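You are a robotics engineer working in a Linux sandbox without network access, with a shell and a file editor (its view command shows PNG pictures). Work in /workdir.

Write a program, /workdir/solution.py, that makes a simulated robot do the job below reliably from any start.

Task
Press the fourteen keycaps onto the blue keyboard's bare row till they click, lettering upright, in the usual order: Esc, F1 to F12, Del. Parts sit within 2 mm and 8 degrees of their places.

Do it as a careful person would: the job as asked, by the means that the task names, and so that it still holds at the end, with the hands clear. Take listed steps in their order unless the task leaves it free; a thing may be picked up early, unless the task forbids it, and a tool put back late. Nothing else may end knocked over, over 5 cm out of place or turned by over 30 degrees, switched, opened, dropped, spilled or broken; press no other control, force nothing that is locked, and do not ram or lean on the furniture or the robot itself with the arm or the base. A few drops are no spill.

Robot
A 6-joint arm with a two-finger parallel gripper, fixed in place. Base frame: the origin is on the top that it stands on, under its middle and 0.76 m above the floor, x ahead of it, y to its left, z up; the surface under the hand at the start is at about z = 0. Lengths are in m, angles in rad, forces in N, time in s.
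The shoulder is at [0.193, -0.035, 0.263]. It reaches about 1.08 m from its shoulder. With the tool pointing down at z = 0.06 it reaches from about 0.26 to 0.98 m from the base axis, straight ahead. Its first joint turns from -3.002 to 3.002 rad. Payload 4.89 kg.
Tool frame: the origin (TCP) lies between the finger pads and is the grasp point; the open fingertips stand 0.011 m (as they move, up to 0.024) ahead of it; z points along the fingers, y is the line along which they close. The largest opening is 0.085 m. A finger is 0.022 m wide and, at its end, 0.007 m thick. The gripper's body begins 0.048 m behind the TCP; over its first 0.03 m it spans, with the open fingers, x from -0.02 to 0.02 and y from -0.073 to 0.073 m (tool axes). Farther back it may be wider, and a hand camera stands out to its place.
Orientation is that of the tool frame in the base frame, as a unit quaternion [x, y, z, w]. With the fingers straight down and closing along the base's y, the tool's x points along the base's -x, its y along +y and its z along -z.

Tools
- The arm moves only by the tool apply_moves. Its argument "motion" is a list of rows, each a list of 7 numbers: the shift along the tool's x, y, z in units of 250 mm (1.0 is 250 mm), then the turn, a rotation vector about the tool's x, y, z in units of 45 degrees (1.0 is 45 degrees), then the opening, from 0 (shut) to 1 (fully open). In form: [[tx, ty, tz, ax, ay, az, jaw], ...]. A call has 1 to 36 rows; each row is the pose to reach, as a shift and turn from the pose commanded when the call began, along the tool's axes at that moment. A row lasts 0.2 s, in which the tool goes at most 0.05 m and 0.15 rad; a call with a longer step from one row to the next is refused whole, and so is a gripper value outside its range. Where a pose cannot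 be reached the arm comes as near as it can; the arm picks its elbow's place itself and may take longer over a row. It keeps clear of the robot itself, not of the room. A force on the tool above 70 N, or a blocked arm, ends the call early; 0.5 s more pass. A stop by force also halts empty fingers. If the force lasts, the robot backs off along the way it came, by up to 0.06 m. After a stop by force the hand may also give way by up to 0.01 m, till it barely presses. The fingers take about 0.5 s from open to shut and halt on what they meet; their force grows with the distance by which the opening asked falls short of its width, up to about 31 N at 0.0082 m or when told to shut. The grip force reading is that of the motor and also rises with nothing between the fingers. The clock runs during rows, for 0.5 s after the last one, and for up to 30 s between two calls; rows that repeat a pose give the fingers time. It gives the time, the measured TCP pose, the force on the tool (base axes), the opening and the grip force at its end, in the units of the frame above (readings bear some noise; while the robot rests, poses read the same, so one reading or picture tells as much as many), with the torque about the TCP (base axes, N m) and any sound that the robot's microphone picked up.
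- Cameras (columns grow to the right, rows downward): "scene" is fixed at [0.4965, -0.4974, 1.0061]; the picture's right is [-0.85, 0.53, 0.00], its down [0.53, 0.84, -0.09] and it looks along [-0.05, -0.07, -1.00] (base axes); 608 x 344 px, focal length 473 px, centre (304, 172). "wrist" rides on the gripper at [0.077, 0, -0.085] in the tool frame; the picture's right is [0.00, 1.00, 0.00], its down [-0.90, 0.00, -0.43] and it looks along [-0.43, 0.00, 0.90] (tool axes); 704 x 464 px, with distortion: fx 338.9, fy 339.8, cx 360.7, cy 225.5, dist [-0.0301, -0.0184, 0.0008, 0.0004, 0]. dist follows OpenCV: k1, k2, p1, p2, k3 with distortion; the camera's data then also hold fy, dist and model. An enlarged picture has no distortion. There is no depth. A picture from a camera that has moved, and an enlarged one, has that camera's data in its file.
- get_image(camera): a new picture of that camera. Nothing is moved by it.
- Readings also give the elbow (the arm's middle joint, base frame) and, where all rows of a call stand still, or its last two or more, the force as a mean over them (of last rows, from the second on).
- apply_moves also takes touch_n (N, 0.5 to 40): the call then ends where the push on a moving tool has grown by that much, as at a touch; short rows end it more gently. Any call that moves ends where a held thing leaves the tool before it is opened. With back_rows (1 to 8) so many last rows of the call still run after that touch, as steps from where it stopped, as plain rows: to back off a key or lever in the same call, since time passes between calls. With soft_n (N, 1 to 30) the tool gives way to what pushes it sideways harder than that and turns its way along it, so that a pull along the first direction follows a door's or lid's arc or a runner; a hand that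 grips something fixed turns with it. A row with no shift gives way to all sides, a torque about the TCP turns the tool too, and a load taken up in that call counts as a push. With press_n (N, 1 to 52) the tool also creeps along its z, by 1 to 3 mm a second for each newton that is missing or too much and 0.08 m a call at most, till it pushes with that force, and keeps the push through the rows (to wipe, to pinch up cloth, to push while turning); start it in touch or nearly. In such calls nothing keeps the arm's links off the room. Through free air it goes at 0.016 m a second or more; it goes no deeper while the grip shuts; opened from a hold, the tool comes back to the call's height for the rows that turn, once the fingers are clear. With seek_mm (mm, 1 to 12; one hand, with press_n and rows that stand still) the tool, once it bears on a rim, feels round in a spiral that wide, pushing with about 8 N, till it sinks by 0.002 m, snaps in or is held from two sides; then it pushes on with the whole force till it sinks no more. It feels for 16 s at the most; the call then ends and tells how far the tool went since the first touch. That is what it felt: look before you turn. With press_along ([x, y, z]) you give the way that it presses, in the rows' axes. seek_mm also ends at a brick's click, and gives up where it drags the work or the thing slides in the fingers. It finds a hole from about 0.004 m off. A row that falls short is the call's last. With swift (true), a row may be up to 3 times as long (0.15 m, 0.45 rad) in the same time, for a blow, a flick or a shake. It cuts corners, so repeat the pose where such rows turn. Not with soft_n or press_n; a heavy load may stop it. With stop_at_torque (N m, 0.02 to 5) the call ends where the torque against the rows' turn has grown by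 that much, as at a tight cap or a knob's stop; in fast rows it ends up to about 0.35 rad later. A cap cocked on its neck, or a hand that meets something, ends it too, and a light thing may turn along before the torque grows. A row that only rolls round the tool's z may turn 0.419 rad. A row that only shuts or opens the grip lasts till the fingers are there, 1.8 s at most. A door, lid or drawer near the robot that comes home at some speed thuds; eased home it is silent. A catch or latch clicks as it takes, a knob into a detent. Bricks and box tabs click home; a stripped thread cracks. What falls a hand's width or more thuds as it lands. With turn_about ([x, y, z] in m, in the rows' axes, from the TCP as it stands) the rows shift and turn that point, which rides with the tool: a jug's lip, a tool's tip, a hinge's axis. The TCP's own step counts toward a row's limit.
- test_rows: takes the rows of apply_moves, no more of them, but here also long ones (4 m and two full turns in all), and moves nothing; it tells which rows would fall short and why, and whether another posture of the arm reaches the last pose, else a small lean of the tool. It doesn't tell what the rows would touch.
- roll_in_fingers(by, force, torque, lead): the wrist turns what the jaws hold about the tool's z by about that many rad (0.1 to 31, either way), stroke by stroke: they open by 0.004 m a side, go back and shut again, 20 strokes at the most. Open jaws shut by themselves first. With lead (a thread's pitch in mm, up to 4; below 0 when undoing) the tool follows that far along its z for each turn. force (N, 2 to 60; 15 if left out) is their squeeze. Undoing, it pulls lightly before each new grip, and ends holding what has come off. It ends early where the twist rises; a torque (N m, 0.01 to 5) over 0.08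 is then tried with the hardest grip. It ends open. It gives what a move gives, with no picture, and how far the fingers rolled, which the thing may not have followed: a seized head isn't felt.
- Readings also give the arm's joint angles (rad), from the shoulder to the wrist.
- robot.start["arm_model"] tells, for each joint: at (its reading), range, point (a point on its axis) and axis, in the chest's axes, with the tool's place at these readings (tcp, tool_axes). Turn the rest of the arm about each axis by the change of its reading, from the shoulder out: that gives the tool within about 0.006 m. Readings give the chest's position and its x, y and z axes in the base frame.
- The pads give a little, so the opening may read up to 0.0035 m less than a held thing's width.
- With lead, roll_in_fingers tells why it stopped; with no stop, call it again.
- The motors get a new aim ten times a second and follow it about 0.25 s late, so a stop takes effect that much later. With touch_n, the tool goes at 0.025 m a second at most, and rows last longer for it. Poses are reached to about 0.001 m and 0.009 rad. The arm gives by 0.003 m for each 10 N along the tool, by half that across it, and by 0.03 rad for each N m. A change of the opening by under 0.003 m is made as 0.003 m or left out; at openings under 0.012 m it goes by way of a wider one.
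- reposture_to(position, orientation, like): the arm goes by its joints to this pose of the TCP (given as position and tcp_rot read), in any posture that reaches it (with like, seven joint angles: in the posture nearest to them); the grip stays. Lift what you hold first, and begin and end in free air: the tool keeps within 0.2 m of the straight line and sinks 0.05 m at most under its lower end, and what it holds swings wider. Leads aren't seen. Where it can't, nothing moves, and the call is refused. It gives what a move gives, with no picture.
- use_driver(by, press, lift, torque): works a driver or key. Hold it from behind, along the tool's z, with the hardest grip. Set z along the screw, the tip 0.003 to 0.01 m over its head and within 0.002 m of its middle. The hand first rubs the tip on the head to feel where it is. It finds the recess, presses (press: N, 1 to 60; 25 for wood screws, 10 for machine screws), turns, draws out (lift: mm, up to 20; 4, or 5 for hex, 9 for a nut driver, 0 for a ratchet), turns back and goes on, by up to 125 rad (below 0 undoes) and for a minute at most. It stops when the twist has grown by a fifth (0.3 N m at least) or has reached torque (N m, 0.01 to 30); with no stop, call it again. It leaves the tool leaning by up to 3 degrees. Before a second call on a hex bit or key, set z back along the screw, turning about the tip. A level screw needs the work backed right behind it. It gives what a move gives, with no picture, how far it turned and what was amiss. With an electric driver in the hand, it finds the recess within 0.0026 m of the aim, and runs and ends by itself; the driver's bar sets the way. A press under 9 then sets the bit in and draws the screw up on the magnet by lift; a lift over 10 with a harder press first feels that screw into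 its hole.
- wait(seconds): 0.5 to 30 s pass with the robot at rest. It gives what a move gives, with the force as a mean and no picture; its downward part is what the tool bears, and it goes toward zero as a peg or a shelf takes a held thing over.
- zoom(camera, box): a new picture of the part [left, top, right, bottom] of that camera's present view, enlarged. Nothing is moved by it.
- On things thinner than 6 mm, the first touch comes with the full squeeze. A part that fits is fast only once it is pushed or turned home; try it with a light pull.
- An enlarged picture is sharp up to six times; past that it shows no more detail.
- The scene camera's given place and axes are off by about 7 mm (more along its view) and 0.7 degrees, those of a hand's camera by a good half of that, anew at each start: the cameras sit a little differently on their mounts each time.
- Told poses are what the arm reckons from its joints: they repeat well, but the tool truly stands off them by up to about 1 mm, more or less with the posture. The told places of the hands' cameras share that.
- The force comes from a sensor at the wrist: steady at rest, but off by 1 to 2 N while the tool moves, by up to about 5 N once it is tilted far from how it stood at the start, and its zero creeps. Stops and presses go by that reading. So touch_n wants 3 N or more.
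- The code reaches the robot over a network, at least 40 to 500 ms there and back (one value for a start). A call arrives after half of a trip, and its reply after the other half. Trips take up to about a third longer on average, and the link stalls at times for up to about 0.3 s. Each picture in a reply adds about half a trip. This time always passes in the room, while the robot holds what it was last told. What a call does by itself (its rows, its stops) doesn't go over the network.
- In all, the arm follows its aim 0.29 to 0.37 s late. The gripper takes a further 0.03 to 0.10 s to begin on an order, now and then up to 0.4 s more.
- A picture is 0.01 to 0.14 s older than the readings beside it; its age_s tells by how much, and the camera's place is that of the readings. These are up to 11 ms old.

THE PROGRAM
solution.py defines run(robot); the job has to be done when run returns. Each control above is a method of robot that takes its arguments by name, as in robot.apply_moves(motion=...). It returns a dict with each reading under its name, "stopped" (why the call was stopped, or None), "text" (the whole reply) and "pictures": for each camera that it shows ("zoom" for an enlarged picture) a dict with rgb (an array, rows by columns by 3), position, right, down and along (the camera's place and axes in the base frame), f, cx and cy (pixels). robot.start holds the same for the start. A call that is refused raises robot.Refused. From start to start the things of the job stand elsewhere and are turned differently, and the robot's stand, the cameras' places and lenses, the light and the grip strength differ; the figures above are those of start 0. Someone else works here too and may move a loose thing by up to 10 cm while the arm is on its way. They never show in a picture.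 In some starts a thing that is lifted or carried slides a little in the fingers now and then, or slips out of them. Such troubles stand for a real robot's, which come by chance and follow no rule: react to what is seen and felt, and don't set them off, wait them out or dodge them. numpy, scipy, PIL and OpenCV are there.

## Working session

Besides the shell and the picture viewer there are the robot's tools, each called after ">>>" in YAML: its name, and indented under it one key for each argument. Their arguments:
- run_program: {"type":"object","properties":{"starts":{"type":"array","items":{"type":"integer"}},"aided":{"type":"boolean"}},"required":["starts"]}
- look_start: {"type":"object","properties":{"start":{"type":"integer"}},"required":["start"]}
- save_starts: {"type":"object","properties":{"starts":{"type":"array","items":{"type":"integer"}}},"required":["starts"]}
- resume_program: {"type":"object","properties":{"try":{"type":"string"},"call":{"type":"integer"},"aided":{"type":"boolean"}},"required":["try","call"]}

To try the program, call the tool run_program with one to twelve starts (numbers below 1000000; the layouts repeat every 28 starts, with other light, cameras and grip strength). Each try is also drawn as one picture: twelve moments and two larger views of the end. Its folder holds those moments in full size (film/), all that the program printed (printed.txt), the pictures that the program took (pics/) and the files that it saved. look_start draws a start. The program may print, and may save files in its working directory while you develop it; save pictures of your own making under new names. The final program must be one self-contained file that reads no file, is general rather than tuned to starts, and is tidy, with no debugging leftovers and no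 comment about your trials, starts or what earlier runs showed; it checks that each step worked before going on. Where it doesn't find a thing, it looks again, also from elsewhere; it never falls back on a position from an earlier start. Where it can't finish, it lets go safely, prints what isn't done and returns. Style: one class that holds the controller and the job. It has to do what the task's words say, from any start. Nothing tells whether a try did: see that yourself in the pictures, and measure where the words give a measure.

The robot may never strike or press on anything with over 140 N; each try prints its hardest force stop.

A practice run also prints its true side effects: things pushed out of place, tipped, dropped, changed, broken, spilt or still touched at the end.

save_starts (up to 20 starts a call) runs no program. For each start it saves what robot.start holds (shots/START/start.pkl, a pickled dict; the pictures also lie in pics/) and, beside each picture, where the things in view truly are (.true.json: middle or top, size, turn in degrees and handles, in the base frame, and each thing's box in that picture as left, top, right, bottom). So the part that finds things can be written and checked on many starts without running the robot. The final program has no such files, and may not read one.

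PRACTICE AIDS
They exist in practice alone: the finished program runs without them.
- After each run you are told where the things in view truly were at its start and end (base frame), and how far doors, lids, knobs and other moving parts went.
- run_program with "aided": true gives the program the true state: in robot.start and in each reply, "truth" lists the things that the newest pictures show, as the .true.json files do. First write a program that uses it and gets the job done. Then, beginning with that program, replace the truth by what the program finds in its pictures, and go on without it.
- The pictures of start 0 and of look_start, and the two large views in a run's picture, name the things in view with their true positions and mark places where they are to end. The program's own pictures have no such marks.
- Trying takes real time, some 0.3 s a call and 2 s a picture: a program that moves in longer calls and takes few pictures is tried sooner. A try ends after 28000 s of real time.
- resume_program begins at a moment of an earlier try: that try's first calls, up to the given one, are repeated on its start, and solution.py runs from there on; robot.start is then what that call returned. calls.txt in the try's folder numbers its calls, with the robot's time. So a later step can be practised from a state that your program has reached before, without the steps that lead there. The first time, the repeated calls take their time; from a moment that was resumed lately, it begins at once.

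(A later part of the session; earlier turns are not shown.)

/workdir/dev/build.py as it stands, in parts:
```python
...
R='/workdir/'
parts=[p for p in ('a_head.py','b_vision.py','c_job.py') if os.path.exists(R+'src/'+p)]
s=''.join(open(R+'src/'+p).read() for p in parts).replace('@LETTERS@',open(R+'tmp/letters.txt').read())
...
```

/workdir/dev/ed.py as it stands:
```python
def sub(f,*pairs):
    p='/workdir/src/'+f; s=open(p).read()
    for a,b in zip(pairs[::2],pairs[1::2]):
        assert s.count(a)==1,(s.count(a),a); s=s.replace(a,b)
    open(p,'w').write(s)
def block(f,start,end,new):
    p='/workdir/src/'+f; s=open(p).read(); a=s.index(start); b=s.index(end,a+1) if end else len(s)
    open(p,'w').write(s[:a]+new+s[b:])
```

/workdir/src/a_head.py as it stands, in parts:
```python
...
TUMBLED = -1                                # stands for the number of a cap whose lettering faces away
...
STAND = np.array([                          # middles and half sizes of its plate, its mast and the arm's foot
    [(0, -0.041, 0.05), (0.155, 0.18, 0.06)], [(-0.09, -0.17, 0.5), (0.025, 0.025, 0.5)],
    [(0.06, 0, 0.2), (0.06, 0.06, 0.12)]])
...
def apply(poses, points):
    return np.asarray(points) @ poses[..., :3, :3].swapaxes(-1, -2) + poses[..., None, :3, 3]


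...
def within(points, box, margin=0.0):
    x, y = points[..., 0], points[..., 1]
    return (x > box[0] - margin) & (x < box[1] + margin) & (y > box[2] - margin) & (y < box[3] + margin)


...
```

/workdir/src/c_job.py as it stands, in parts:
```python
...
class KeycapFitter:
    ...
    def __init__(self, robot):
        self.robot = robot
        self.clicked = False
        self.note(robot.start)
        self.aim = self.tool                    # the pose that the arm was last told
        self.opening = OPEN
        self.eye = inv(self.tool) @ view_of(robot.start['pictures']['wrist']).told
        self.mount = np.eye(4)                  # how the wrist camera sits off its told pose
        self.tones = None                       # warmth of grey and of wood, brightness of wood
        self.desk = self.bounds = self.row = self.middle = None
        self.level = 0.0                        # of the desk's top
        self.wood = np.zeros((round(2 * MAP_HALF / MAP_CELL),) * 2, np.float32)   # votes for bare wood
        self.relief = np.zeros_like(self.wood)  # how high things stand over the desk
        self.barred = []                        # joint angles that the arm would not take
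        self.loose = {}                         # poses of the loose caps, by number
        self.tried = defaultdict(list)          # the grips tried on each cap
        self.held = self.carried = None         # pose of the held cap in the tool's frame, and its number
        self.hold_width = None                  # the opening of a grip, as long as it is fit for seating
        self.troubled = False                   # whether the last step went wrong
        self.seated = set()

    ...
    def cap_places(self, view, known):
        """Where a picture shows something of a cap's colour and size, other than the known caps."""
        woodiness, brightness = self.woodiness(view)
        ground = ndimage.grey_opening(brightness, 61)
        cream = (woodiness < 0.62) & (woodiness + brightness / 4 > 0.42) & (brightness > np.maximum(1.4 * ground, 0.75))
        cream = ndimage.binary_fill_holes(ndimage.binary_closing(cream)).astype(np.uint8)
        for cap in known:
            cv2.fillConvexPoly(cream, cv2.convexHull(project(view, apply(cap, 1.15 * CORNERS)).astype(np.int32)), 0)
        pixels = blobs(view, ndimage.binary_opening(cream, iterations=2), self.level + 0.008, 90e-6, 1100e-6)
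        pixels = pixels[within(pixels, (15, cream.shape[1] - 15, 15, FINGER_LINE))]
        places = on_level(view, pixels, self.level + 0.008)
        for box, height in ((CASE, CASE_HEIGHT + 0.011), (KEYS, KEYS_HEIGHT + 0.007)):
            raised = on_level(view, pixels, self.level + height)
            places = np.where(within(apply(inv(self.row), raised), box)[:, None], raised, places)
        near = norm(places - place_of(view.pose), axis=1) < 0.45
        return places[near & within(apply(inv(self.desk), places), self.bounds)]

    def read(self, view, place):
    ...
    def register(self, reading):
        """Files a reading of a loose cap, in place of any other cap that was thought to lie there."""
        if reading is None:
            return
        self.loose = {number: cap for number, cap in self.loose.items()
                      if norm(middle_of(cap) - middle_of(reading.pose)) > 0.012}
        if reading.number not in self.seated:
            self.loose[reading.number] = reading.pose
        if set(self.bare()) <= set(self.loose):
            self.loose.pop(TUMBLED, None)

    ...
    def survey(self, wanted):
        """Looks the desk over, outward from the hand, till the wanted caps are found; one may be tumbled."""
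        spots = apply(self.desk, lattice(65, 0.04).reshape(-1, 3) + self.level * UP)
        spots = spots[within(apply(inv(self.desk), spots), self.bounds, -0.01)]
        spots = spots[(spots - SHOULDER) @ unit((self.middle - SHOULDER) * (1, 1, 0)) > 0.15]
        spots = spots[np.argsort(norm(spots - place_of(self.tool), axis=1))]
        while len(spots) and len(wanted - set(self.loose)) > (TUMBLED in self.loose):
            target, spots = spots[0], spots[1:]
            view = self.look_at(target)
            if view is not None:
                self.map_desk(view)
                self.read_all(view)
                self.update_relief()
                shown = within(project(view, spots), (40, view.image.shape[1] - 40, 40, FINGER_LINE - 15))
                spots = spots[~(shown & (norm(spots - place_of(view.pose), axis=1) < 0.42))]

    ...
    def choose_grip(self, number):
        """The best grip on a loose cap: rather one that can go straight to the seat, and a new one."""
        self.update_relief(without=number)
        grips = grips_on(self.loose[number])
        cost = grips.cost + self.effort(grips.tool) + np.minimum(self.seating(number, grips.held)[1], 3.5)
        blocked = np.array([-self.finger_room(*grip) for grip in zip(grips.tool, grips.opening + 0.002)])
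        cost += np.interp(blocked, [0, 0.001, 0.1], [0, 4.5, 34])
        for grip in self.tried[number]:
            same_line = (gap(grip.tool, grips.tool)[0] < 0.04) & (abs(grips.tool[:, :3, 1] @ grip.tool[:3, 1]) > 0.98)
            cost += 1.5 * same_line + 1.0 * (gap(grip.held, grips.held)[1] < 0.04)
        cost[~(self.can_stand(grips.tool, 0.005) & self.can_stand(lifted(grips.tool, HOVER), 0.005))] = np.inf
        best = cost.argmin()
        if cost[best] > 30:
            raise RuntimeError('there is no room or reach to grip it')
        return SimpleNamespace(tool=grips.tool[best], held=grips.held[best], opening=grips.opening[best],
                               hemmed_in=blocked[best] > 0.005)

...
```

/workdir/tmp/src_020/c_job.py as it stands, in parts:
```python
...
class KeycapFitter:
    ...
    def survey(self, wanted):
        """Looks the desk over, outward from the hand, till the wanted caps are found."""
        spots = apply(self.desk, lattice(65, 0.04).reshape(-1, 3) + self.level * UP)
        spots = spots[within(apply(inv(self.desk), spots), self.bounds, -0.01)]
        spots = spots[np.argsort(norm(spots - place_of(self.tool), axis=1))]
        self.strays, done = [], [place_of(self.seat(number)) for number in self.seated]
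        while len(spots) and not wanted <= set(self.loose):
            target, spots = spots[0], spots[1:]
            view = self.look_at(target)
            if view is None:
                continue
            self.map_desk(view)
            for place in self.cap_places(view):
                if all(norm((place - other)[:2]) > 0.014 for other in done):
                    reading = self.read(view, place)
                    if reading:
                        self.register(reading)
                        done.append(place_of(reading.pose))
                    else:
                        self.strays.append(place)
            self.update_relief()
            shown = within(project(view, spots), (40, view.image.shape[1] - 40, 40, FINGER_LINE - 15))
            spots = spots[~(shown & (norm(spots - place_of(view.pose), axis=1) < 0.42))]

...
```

View /workdir/dev/o.png

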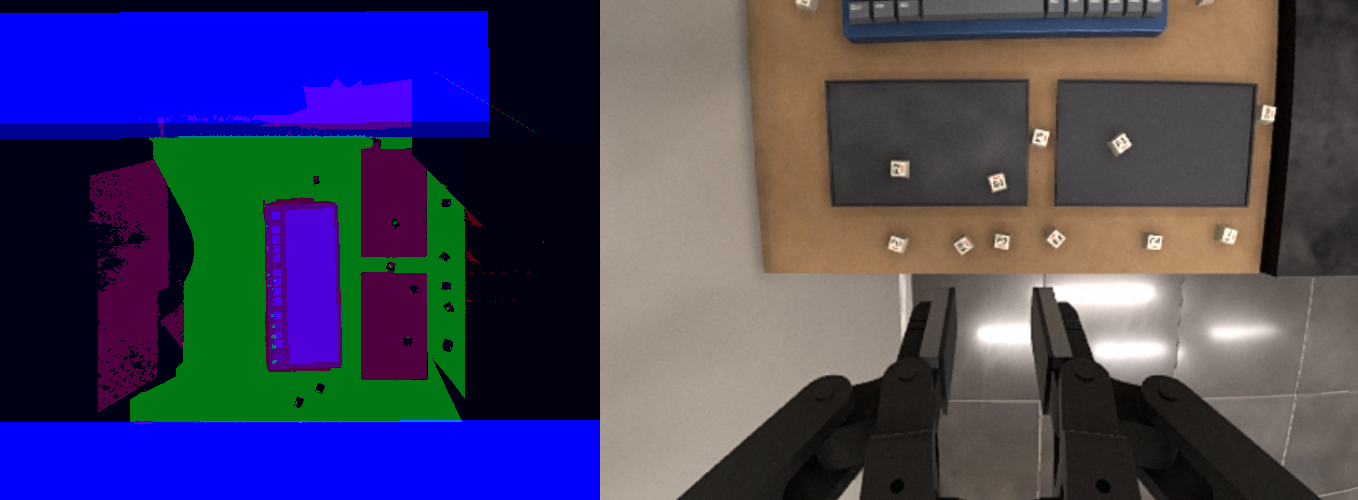

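```bash
cd /workdir/dev; cat > e2.py <<'E'
from ed import *
sub('c_job.py','''        self.tried = defaultdict(list) ''','''        self.tumbled_score = 0.0                # of the reading of the tumbled one among them
        self.tried = defaultdict(list) ''',
'''        return places[near & within(apply(inv(self.desk), places), self.bounds)]
''','''        off_stand = (abs(places - STAND[0, 0]) > STAND[0, 1])[:, :2].any(1)
        return places[near & off_stand & within(apply(inv(self.desk), places), self.bounds)]
''',
'''        """Files a reading of a loose cap, in place of any other cap that was thought to lie there."""
        if reading is None:
            return
''','''        """Files a reading of a loose cap, in place of any other cap that was thought to lie there.
        Of the things that look like a tumbled cap, only the likeliest is kept."""
        if reading is None:
            return
        if reading.number == TUMBLED:
            if TUMBLED in self.loose and reading.score < self.tumbled_score:
                return
            self.tumbled_score = reading.score
''',
'till the wanted caps are found; one may be tumbled."""','till the wanted caps are found."""',
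'while len(spots) and len(wanted - set(self.loose)) > (TUMBLED in self.loose):','while len(spots) and wanted - set(self.loose):',
'''        if cost[best] > 30:
            raise''','''        if cost[best] > 30:
            del self.loose[number]
            raise''')
E
python3 e2.py; python3 build.py hook.py; cat drop.py; ls ../runs | sed -n '1,200p' | grep -E '^02[0-6]' | tr '\n' ' '; grep -n 'TUMB' ../runs/02[4-6]*/log.txt | head -5 | cut -c1-140
```

```text
def _drop_run(s):
    s.find_work(); s.calibrate(); s.survey(set(s.bare()))
    rng = np.random.default_rng(1); spots = s.free_spots()
    for n in range(14):
        try:
            s.pick(n, [])
            if n % 2: spots = s.free_spots(); near = spots[np.argsort(norm(spots - s.middle, axis=1))[:60]]; p = near[rng.integers(len(near))] + UP * rng.uniform(0.05, 0.08)
            else: p = apply(s.row, [(rng.uniform(-.14, .14), rng.choice([0, -.03, -.08]), rng.uniform(0.03, 0.05))])[0]
            goal = s.aim.copy(); goal[:3, 3] += p - place_of(s.tool @ s.held)
            s.travel(lifted(goal, 0.0))
            s.opening = 0.03; d = rng.normal(size=3) * (1, 1, 0); d = unit(d) * 0.025
            s.move([pose(d * k) @ s.aim for k in (1, 2, 3)]); s.held = None
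            s.rise(0.03)
        except RuntimeError as e:
            print(n, e); s.held = None; s.set_opening(0.03); s.rise(0.03)
    s.loose = {}; s.update_relief()
    s.robot.get_image(camera='scene'); T = [t for t in s.robot.truth if t['name'] == 'keycap']
    s.look_at(s.middle, 0.4); T += [t for t in s.robot.truth if t['name'] == 'keycap' and t['centre'] not in [u['centre'] for u in T]]
    for t in T:
        print(t)
        if t['tilt'] > 3 or t['centre'][2] > s.level + 0.012:
            for dist in (0.27, 0.19):
                v = s.look_at(np.array(t['centre']), dist)
                if v is not None: s.close_up(v, np.array(t['centre']))
KeycapFitter.run = _drop_run
020_start11 020_start13 020_start17 020_start18 020_start26 020_start7 021_start0 022_start10 022_start2 023_start2 024_start10 025_start2 026_start2 ../runs/025_start2/log.txt:26:  read [680.8  324.86  19.98] TUMBLED 0.938 [680.34 327.72  27.78] [-109.58  142.8     0.  ] 
../runs/025_start2/log.txt:30:  read [717.68 412.54   9.28] TUMBLED 0.966 [718.05 406.09  12.4 ] [-91.92  64.36  77.75] 
../runs/025_start2/log.txt:38:  read [716.75 158.43 -12.02] TUMBLED 0.821 [715.98 160.27  -8.22] [-46.59 173.87   0.  ] 
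../runs/025_start2/log.txt:40:  read [690.49 211.62 -12.02] TUMBLED 0.975 [696.13 210.15 -13.23] [-120.24   32.22  101.72] 
../runs/025_start2/log.txt:44:  read [856.76 145.52 -12.02] TUMBLED 0.743 [858.56 145.12 -10.22] [-23.49 178.46   0.  ] 
```

```bash
cd /workdir/runs; tail -1 022_start2/calls.txt; head -2 026_start2/calls.txt; tail -1 023_start2/calls.txt;  tail -1 022_start10/calls.txt; tail -1 024_start10/calls.txt; grep -n -m3 -iE 'resum|from' 026_start2/calls.txt; tail -3 026_start2/printed.txt; head -3 026_start2/log.txt | cut -c1-120
```

```text
221 391.4 s get_image
1 0.1 s get_image
2 4.1 s apply_moves
366 612.8 s zoom
207 434.1 s get_image
360 719.7 s zoom
F9: it slipped out of the fingers
All fourteen caps clicked into place.
calls 753 time 1758.7 cpu 143
#1 get_image _run_code/persist/find_work
#2 t396 find_row/look_at/travel 10 [651.8 302.1 210.9] F [0.9, 0.0, 0.6] w 0.0276 0.1  
#3 get_image find_row/look_at/picture
```

>>> resume_program:
  try: "022_start2"
  call: 221
  aided: true

```text
start 2: the program ran to its end; ended at 3939 s after 1884 calls; force stops 0; side effects: none; picture: runs/043_start2/film.png
truly, at the start (base frame, m): blue keyboard middle [0.652, 0.291, -0.003], turned 43.0 degrees; keycap middle [0.361, 0.423, -0.014], turned -100.0 degrees; keycap middle [0.64, 0.536, -0.01], turned -82.0 degrees; keycap middle [0.314, 0.406, -0.014], turned -71.0 degrees; keycap middle [0.595, 0.504, -0.01], turned 28.0 degrees; keycap middle [0.767, 0.47, -0.014], turned 140.0 degrees; keycap middle [0.43, 0.502, -0.014], turned -30.0 degrees; keycap middle [0.657, 0.696, -0.014], turned 164.0 degrees; keycap middle [0.502, 0.593, -0.014], turned 150.0 degrees; keycap middle [0.374, 0.31, -0.01], turned 43.0 degrees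; keycap middle [0.382, 0.469, -0.014], turned 68.0 degrees; keycap middle [0.461, 0.567, -0.014], turned 79.0 degrees; keycap middle [0.475, 0.41, -0.01], turned -98.0 degrees; keycap middle [0.561, 0.44, -0.01], turned 63.0 degrees; keycap middle [0.41, 0.351, -0.01], turned 165.0 degrees; drying tray middle [0.429, 0.35, -0.016], turned -134.0 degrees
truly, at the end (base frame, m): blue keyboard middle [0.652, 0.291, -0.003], turned 43.0 degrees; keycap middle [0.511, 0.233, 0.01], turned 46.0 degrees; keycap middle [0.532, 0.252, 0.01], turned 46.0 degrees; keycap middle [0.545, 0.266, 0.01], turned 42.0 degrees; keycap middle [0.559, 0.279, 0.01], turned 44.0 degrees; keycap middle [0.573, 0.292, 0.01], turned 44.0 degrees; keycap middle [0.594, 0.311, 0.01], turned 42.0 degrees; keycap middle [0.608, 0.324, 0.01], turned 43.0 degrees; keycap middle [0.622, 0.337, 0.01], turned 42.0 degrees; keycap middle [0.636, 0.35, 0.01], turned 44.0 degrees; keycap middle [0.657, 0.37, 0.01], turned 43.0 degrees; keycap middle [0.671, 0.383, 0.01], turned 46.0 degrees; keycap middle [0.684, 0.396, 0.01], turned 41.0 degrees; keycap middle [0.698, 0.409, 0.01], turned 43.0 degrees; keycap middle [0.719, 0.428, 0.01], turned 43.0 degrees; drying tray middle [0.429, 0.35, -0.016], turned -134.0 degrees
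truly, parts that move: warming plate dial turns from -90 (shut) to 90 (open) degrees: -90 at the start, -90 to -90 on the way, -90 at the end; kitchen scale tare button slides from 0 (shut) to 2 (open) mm: -0 at the start, -0 to -0 on the way, -0 at the end; bath lid turns from 0 (shut) to 105 (open) degrees: -0 at the start, -0 to -0 on the way, -0 at the end
F3: it was not found
F3: it was not found
F3: it was not found
F4: no grip on it suits its seat
F4: no grip on it suits its seat
F4: no grip on it suits its seat
F4: no grip on it suits its seat
F4: no grip on it suits its seat
F4: no grip on it suits its seat
All fourteen caps clicked into place.
calls 1884 time 3939.2 cpu 499
```

>>> run_program:
  starts: [237,209]
  aided: true

```text
start 237: the program ran to its end; ended at 854 s after 497 calls; force stops 0; side effects: none; picture: runs/044_start237/film.png
truly, at the start (base frame, m): blue keyboard middle [0.329, -0.072, 0.017], turned 91.0 degrees; keycap middle [0.605, 0.177, 0.006], turned 167.0 degrees; keycap middle [0.508, 0.051, 0.01], turned 127.0 degrees; keycap middle [0.534, -0.182, 0.01], turned 177.0 degrees; keycap middle [0.609, -0.014, 0.006], turned -41.0 degrees; keycap middle [0.612, 0.094, 0.006], turned 85.0 degrees; keycap middle [0.502, -0.033, 0.006], turned 166.0 degrees; keycap middle [0.616, -0.115, 0.006], turned -146.0 degrees; keycap middle [0.319, -0.303, 0.006], turned -113.0 degrees; keycap middle [0.548, -0.078, 0.01], turned -73.0 degrees; keycap middle [0.612, -0.073, 0.006], turned 81.0 degrees; keycap middle [0.614, -0.188, 0.006], turned 71.0 degrees; keycap middle [0.352, 0.138, 0.006], turned -75.0 degrees; keycap middle [0.361, -0.276, 0.006], turned -19.0 degrees; keycap middle [0.474, 0.21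, 0.006], turned 173.0 degrees; drying tray middle [0.508, 0.092, 0.004], turned 90.0 degrees
truly, at the end (base frame, m): blue keyboard middle [0.329, -0.072, 0.017], turned 91.0 degrees; keycap middle [0.278, -0.216, 0.03], turned 91.0 degrees; keycap middle [0.277, -0.188, 0.03], turned 91.0 degrees; keycap middle [0.277, -0.169, 0.03], turned 91.0 degrees; keycap middle [0.276, -0.15, 0.03], turned 91.0 degrees; keycap middle [0.276, -0.131, 0.03], turned 91.0 degrees; keycap middle [0.275, -0.102, 0.03], turned 91.0 degrees; keycap middle [0.275, -0.083, 0.03], turned 94.0 degrees; keycap middle [0.274, -0.064, 0.03], turned 91.0 degrees; keycap middle [0.274, -0.045, 0.03], turned 91.0 degrees; keycap middle [0.273, -0.016, 0.03], turned 92.0 degrees; keycap middle [0.273, 0.003, 0.03], turned 91.0 degrees; keycap middle [0.273, 0.022, 0.03], turned 91.0 degrees; keycap middle [0.272, 0.041, 0.03], turned 92.0 degrees; keycap middle [0.271, 0.069, 0.03], turned 92.0 degrees; drying tray middle [0.508, -0.152, 0.004], turned 90.0 degrees
truly, parts that move: warming plate dial turns from -90 (shut) to 90 (open) degrees: -90 at the start, -90 to -90 on the way, -90 at the end
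All fourteen caps clicked into place.
calls 497 time 853.9 cpu 17

start 209: the program ran to its end; ended at 845 s after 502 calls; force stops 0; side effects: none; picture: runs/044_start209/film.png
truly, at the start (base frame, m): blue keyboard middle [0.329, -0.072, 0.017], turned 91.0 degrees; keycap middle [0.605, 0.177, 0.006], turned 167.0 degrees; keycap middle [0.508, 0.051, 0.01], turned 127.0 degrees; keycap middle [0.534, -0.182, 0.01], turned 177.0 degrees; keycap middle [0.609, -0.014, 0.006], turned -41.0 degrees; keycap middle [0.612, 0.094, 0.006], turned 85.0 degrees; keycap middle [0.502, -0.033, 0.006], turned 166.0 degrees; keycap middle [0.616, -0.115, 0.006], turned -146.0 degrees; keycap middle [0.319, -0.303, 0.006], turned -113.0 degrees; keycap middle [0.548, -0.078, 0.01], turned -73.0 degrees; keycap middle [0.612, -0.073, 0.006], turned 81.0 degrees; keycap middle [0.614, -0.188, 0.006], turned 71.0 degrees; keycap middle [0.352, 0.138, 0.006], turned -75.0 degrees; keycap middle [0.361, -0.276, 0.006], turned -19.0 degrees; keycap middle [0.474, 0.21, 0.006], turned 173.0 degrees; drying tray middle [0.508, 0.092, 0.004], turned 90.0 degrees
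truly, at the end (base frame, m): blue keyboard middle [0.329, -0.072, 0.017], turned 91.0 degrees; keycap middle [0.278, -0.217, 0.03], turned 91.0 degrees; keycap middle [0.278, -0.188, 0.03], turned 89.0 degrees; keycap middle [0.277, -0.169, 0.03], turned 91.0 degrees; keycap middle [0.277, -0.15, 0.03], turned 91.0 degrees; keycap middle [0.276, -0.131, 0.03], turned 91.0 degrees; keycap middle [0.276, -0.102, 0.03], turned 92.0 degrees; keycap middle [0.275, -0.083, 0.03], turned 91.0 degrees; keycap middle [0.275, -0.064, 0.03], turned 91.0 degrees; keycap middle [0.274, -0.045, 0.03], turned 91.0 degrees; keycap middle [0.273, -0.017, 0.03], turned 91.0 degrees; keycap middle [0.273, 0.002, 0.03], turned 92.0 degrees; keycap middle [0.273, 0.022, 0.03], turned 91.0 degrees; keycap middle [0.272, 0.041, 0.03], turned 91.0 degrees; keycap middle [0.271, 0.069, 0.03], turned 92.0 degrees; drying tray middle [0.508, -0.152, 0.004], turned 90.0 degrees
All fourteen caps clicked into place.
calls 502 time 845.0 cpu 18
```

```bash
cd /workdir/runs; grep -nE '^  (grip|held|sits|seat) F4|^!! F4|read.* F4 ' 043_start2/log.txt | cut -c1-175 | awk 'NR>=14 && NR<=34'; echo ...; grep -nE '^  (grip|held|sits|seat) F4|^!! F4|read.* F4 ' 043_start2/log.txt | cut -c1-175 | tail -14
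```

```text
1651:  grip F4 lean 0 open 27 direct [0.] room 1.0 q [0.45 0.57 2.2  2.78 1.57 2.81]
1655:  read [425.   325.   -10.19] F4 0.998 [424.73 324.75 -16.23] [ 0.   -0.   45.34] ERR [ 0.73 -0.25 -0.23] [-0.   -0.    0.34] tilt 0
1656:  grip F4 lean 0 open 27 direct [0.] room 0.8 q [0.45 0.57 2.21 2.78 1.57 2.8 ]
1663:  held F4 0.997 vs plan [-0.39 -0.39 -0.26] [-0.27 -0.01  0.23] tip 4.3 ERR [ 0.9   0.23 -0.26] [-0.01  0.01  0.37] tilt 0 
1667:  held F4 0.997 vs plan [-0.28 -0.21 -0.41] [-0.26 -0.05  0.39] tip 4.4 ERR [ 0.44 -0.04 -0.11] [-0.26 -0.05  0.46] tilt 0 
1668:  seat F4 [-0.17 -0.01  0.  ] [0. 0. 0.]
1677:!! F4: no grip on it suits its seat
1679:  grip F4 lean 15 open 27 direct [0.] room 1.1 q [0.4  0.61 2.37 3.23 1.47 2.77]
1683:  read [425.   325.   -10.19] F4 0.998 [424.94 324.63 -16.46] [-0.    0.   44.92] ERR [-0.06 -0.37 -0.46] [-0.    0.   -0.08] tilt 0
1684:  grip F4 lean 15 open 27 direct [0.] room 0.7 q [0.4  0.61 2.37 3.23 1.47 2.77]
1691:  held F4 0.995 vs plan [ 0.21 -0.13  0.06] [ 0.15 -0.02 -0.19] tip 3.9 ERR [ 0.03 -0.14 -0.16] [ 0.02 -0.02 -0.14] tilt 0 
1695:  held F4 0.997 vs plan [-0.03 -0.1   0.03] [ 0.14 -0.03 -0.22] tip 4.0 ERR [ 0.47 -0.42 -0.69] [0.13 0.11 0.49] tilt 0 
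1696:  seat F4 [0.21 0.01 0.  ] [0. 0. 0.]
1705:  grip F4 lean 10 open 27 direct [0.] room 1.1 q [ 0.51  0.59  2.09  2.54  1.68 -0.66]
1710:  read [425.   325.   -10.19] F4 0.998 [424.92 325.81 -16.39] [ 0.   -0.   67.38] ERR [-0.08  0.81 -0.39] [ 0.   -0.    0.38] tilt 0
1711:  grip F4 lean 10 open 27 direct [0.] room 0.7 q [ 0.51  0.59  2.09  2.54  1.68 -0.66]
1718:  held F4 0.997 vs plan [ 0.3   0.27 -0.48] [-0.09 -0.49  0.13] tip 4.4 ERR [-0.27  0.76 -0.78] [ 0.02 -0.21  0.69] tilt 0 
1722:  held F4 0.998 vs plan [ 0.82  0.19 -0.58] [-0.08 -0.47 -0.26] tip 4.6 ERR [ 0.6   0.95 -1.19] [-0.12 -0.08  0.35] tilt 0 
1723:  seat F4 [-0.55 -0.17  0.  ] [0. 0. 0.]
1732:  grip F4 lean 10 open 27 direct [inf] room 1.1 q [0.37 0.56 2.19 2.68 1.41 1.14]
1736:  read [425.   325.   -10.19] F4 0.998 [424.67 325.54 -16.3 ] [ 0.    0.   45.68] ERR [ 0.67  0.54 -0.3 ] [0.   0.   0.68] tilt 0
...
2034:  read [425.   325.   -10.19] F4 0.998 [424.78 324.8  -16.29] [-0.   -0.   90.26] ERR [ 0.78 -0.2  -0.29] [-0.   -0.    0.26] tilt 0
2035:  grip F4 lean -5 open 27 direct [0.52] room 0.7 q [0.49 0.58 2.16 2.7  1.65 2.06]
2042:  held F4 0.979 vs plan [ 0.62 -0.28 -0.44] [0.14 0.19 0.32] tip 4.5 ERR [ 0.17  1.09 -0.17] [-0.03  0.21  0.25] tilt 1 
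2046:  held F4 0.996 vs plan [ 0.69 -0.55 -0.56] [0.12 0.79 0.5 ] tip 4.6 ERR [ 1.03 -0.23  0.31] [-0.1   0.56  0.48] tilt 1 
2047:  seat F4 [0.44 0.23 0.  ] [0. 0. 0.]
2056:!! F4: no grip on it suits its seat
2518:  grip F4 lean 40 open 30 direct [0.] room 0.9 q [ 0.47  0.8   1.64  1.74  1.61 -0.04]
2522:  read [425.   325.   -10.19] F4 0.998 [423.92 324.97 -16.27] [-0.  -0.  45.1] ERR [-0.08 -0.03 -0.27] [-0.  -0.   0.1] tilt 0
2523:  grip F4 lean 40 open 30 direct [0.] room 0.6 q [ 0.47  0.8   1.64  1.74  1.61 -0.04]
2530:  held F4 0.997 vs plan [0.23 0.09 0.59] [-0.07 -0.05 -4.93] tip 3.4 ERR [ 0.71  0.14 -0.43] [-0.01 -0.    0.01] tilt 2 
2534:  held F4 0.996 vs plan [ 0.35 -0.11  0.59] [-0.08 -0.28 -5.13] tip 3.4 ERR [ 0.37 -0.14 -0.51] [-0.07 -0.09 -0.03] tilt 2 
2535:  seat F4 [-0.51  0.1   0.  ] [0. 0. 0.]
2542:  read [573.67 291.71  10.5 ] F4 0.998 [573.14 291.85   4.46] [ 0.   -0.   44.14] ERR [ 0.14  0.85 -0.54] [-0.   -0.    0.14] tilt 0
2543:  sits F4 True 0.998 [-0.07  0.43  0.15] [-0.   -0.    0.87]
```

```bash
cd /workdir; sed -n 1640,1700p runs/043_start2/log.txt | cut -c1-220; wc -l src/*.py
```

```text
#1254 zoom set_on_switch/check_hold/close_up
  held F4 0.996 vs plan [ 0.47 -0.05 -0.27] [ 0.2  -0.23  0.14] tip 4.3 ERR [ 0.8  -0.34 -0.01] [ 0.02 -0.09 -0.01] tilt 0 
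  seat F4 [0.02 0.32 0.  ] [0. 0. 0.]
#1255 t2786 fit/set_on_switch/feel_down 10 [572.8 291.5  40. ] F [0.8, 0.1, 1.0] w 0.0164 24.5  stopped in row 5: the force on the tool changed by as much as was asked; the commanded pose now lies on the ro
  touch set_on_switch True False [-0.    0.03  9.48] lean 5
#1256 t2788 fit/set_on_switch/rise 4 [572.4 291.4  70.2] F [1.1, 1.2, 0.0] w 0.0164 24.6  
#1257 t2791 fit/set_down/travel 7 [424.2 324.   63.6] F [1.7, 0.6, 0.4] w 0.0164 25.3  
#1258 t2795 fit/set_down/feel_down 13 [424.6 323.9  12.7] F [1.0, -0.2, 0.6] w 0.0164 25.0  stopped in row 13: the force on the tool changed by as much as was asked; the commanded pose now lies on the r
  touch set_down True False [ 0.26 -0.66  3.48] lean 5
#1259 t2797 set_down/let_go/set_opening 3 [424.6 323.9  12.6] F [0.51, 0.41, 0.63] w 0.0321 0.1  
#1260 t2799 set_down/let_go/rise 5 [424.5 324.   62.8] F [0.8, 0.0, -0.3] w 0.0321 0.2  
  grip F4 lean 0 open 27 direct [0.] room 1.0 q [0.45 0.57 2.2  2.78 1.57 2.81]
#1261 t2800 fit/pick/travel 2 [424.9 325.   62.1] F [1.5, 0.2, -0.3] w 0.0272 0.0  
#1262 get_image pick/look_again/picture
#1263 zoom look_again/read/close_up
  read [425.   325.   -10.19] F4 0.998 [424.73 324.75 -16.23] [ 0.   -0.   45.34] ERR [ 0.73 -0.25 -0.23] [-0.   -0.    0.34] tilt 0
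  grip F4 lean 0 open 27 direct [0.] room 0.8 q [0.45 0.57 2.21 2.78 1.57 2.8 ]
#1264 t2805 fit/pick/feel_down 9 [425.1 324.7  12.2] F [1.3, 1.5, -0.1] w 0.0272 0.1  
  touch pick False False [ 0.37 -0.05  0.03] lean 0
#1265 t2806 fit/pick/set_opening 3 [425.1 324.7  12.3] F [0.81, 1.0, 0.81] w 0.0164 25.1  
#1266 t2808 fit/pick/rise 5 [425.  324.7  62.4] F [1.0, 0.3, -0.2] w 0.0164 25.2  
#1267 get_image fit/pick/picture
#1268 zoom pick/check_hold/close_up
  held F4 0.997 vs plan [-0.39 -0.39 -0.26] [-0.27 -0.01  0.23] tip 4.3 ERR [ 0.9   0.23 -0.26] [-0.01  0.01  0.37] tilt 0 
#1269 t2812 fit/set_on_switch/travel 7 [571.5 290.3  59.7] F [0.5, 0.4, 0.3] w 0.016 24.6  
#1270 get_image fit/set_on_switch/picture
#1271 zoom set_on_switch/check_hold/close_up
  held F4 0.997 vs plan [-0.28 -0.21 -0.41] [-0.26 -0.05  0.39] tip 4.4 ERR [ 0.44 -0.04 -0.11] [-0.26 -0.05  0.46] tilt 0 
  seat F4 [-0.17 -0.01  0.  ] [0. 0. 0.]
#1272 t2814 fit/set_on_switch/feel_down 10 [573.7 292.   40.1] F [1.9, 0.5, 0.8] w 0.016 24.8  stopped in row 5: the force on the tool changed by as much as was asked; the commanded pose now lies on the ro
  touch set_on_switch True False [ 0.18 -0.04  9.98] lean 0
#1273 t2816 fit/set_on_switch/rise 4 [573.9 291.9  69.9] F [0.9, 0.6, 0.0] w 0.016 24.7  
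#1274 t2819 fit/set_down/travel 7 [425.2 324.7  62.8] F [1.6, 0.2, -0.1] w 0.016 24.8  
#1275 t2823 fit/set_down/feel_down 13 [425.2 325.   12.7] F [0.5, 0.7, 1.1] w 0.016 24.8  stopped in row 12: the force on the tool changed by as much as was asked; the commanded pose now lies on the r
  touch set_down True False [ 0.04 -0.27  3.88] lean 0
#1276 t2824 set_down/let_go/set_opening 3 [425.2 325.   12.6] F [1.06, 0.48, 0.73] w 0.0321 0.2  
#1277 t2826 set_down/let_go/rise 5 [425.1 325.   62.7] F [1.2, 0.2, -0.4] w 0.0321 0.0  
!! F4: no grip on it suits its seat
#1278 t2828 persist/get_clear/rise 2 [425.2 325.   62.7] F [1.2, 0.1, -0.4] w 0.0321 0.0  
  grip F4 lean 15 open 27 direct [0.] room 1.1 q [0.4  0.61 2.37 3.23 1.47 2.77]
#1279 t2830 fit/pick/travel 4 [423.8 324.3  63.8] F [0.7, 0.8, 0.7] w 0.0272 0.0  
#1280 get_image pick/look_again/picture
#1281 zoom look_again/read/close_up
  read [425.   325.   -10.19] F4 0.998 [424.94 324.63 -16.46] [-0.    0.   44.92] ERR [-0.06 -0.37 -0.46] [-0.    0.   -0.08] tilt 0
  grip F4 lean 15 open 27 direct [0.] room 0.7 q [0.4  0.61 2.37 3.23 1.47 2.77]
#1282 t2834 fit/pick/feel_down 9 [423.9 323.9  12.9] F [1.6, 0.5, 0.7] w 0.0272 0.0  
  touch pick False False [-0.09  0.22 -0.16] lean 15
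#1283 t2836 fit/pick/set_opening 3 [423.9 323.9  12.9] F [1.5, 0.48, 0.72] w 0.0164 24.7  
#1284 t2838 fit/pick/rise 5 [423.8 323.9  62.3] F [1.5, 0.2, 0.9] w 0.0164 24.5  
#1285 get_image fit/pick/picture
#1286 zoom pick/check_hold/close_up
  held F4 0.995 vs plan [ 0.21 -0.13  0.06] [ 0.15 -0.02 -0.19] tip 3.9 ERR [ 0.03 -0.14 -0.16] [ 0.02 -0.02 -0.14] tilt 0 
#1287 t2841 fit/set_on_switch/travel 6 [566.5 285.8  60.8] F [0.5, 1.0, 0.5] w 0.0164 25.1  
#1288 get_image fit/set_on_switch/picture
#1289 zoom set_on_switch/check_hold/close_up
  held F4 0.997 vs plan [-0.03 -0.1   0.03] [ 0.14 -0.03 -0.22] tip 4.0 ERR [ 0.47 -0.42 -0.69] [0.13 0.11 0.49] tilt 0 
  seat F4 [0.21 0.01 0.  ] [0. 0. 0.]
#1290 t2844 fit/set_on_switch/feel_down 10 [572.4 291.3  41.2] F [0.3, 0.4, 1.7] w 0.0164 24.5  stopped in row 4: the force on the tool changed by as much as was asked; the commanded pose now lies on the ro
  touch set_on_switch True False [-0.04  0.14 10.41] lean 15
#1291 t2846 fit/set_on_switch/rise 4 [572.4 291.2  71.2] F [0.7, 0.6, -0.4] w 0.0164 24.9  
#1292 t2848 fit/set_down/travel 7 [424.5 324.9  63. ] F [0.5, 0.3, 0.3] w 0.0164 24.8  
  246 src/a_head.py
  248 src/b_vision.py
  776 src/c_job.py
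 1270 total
```

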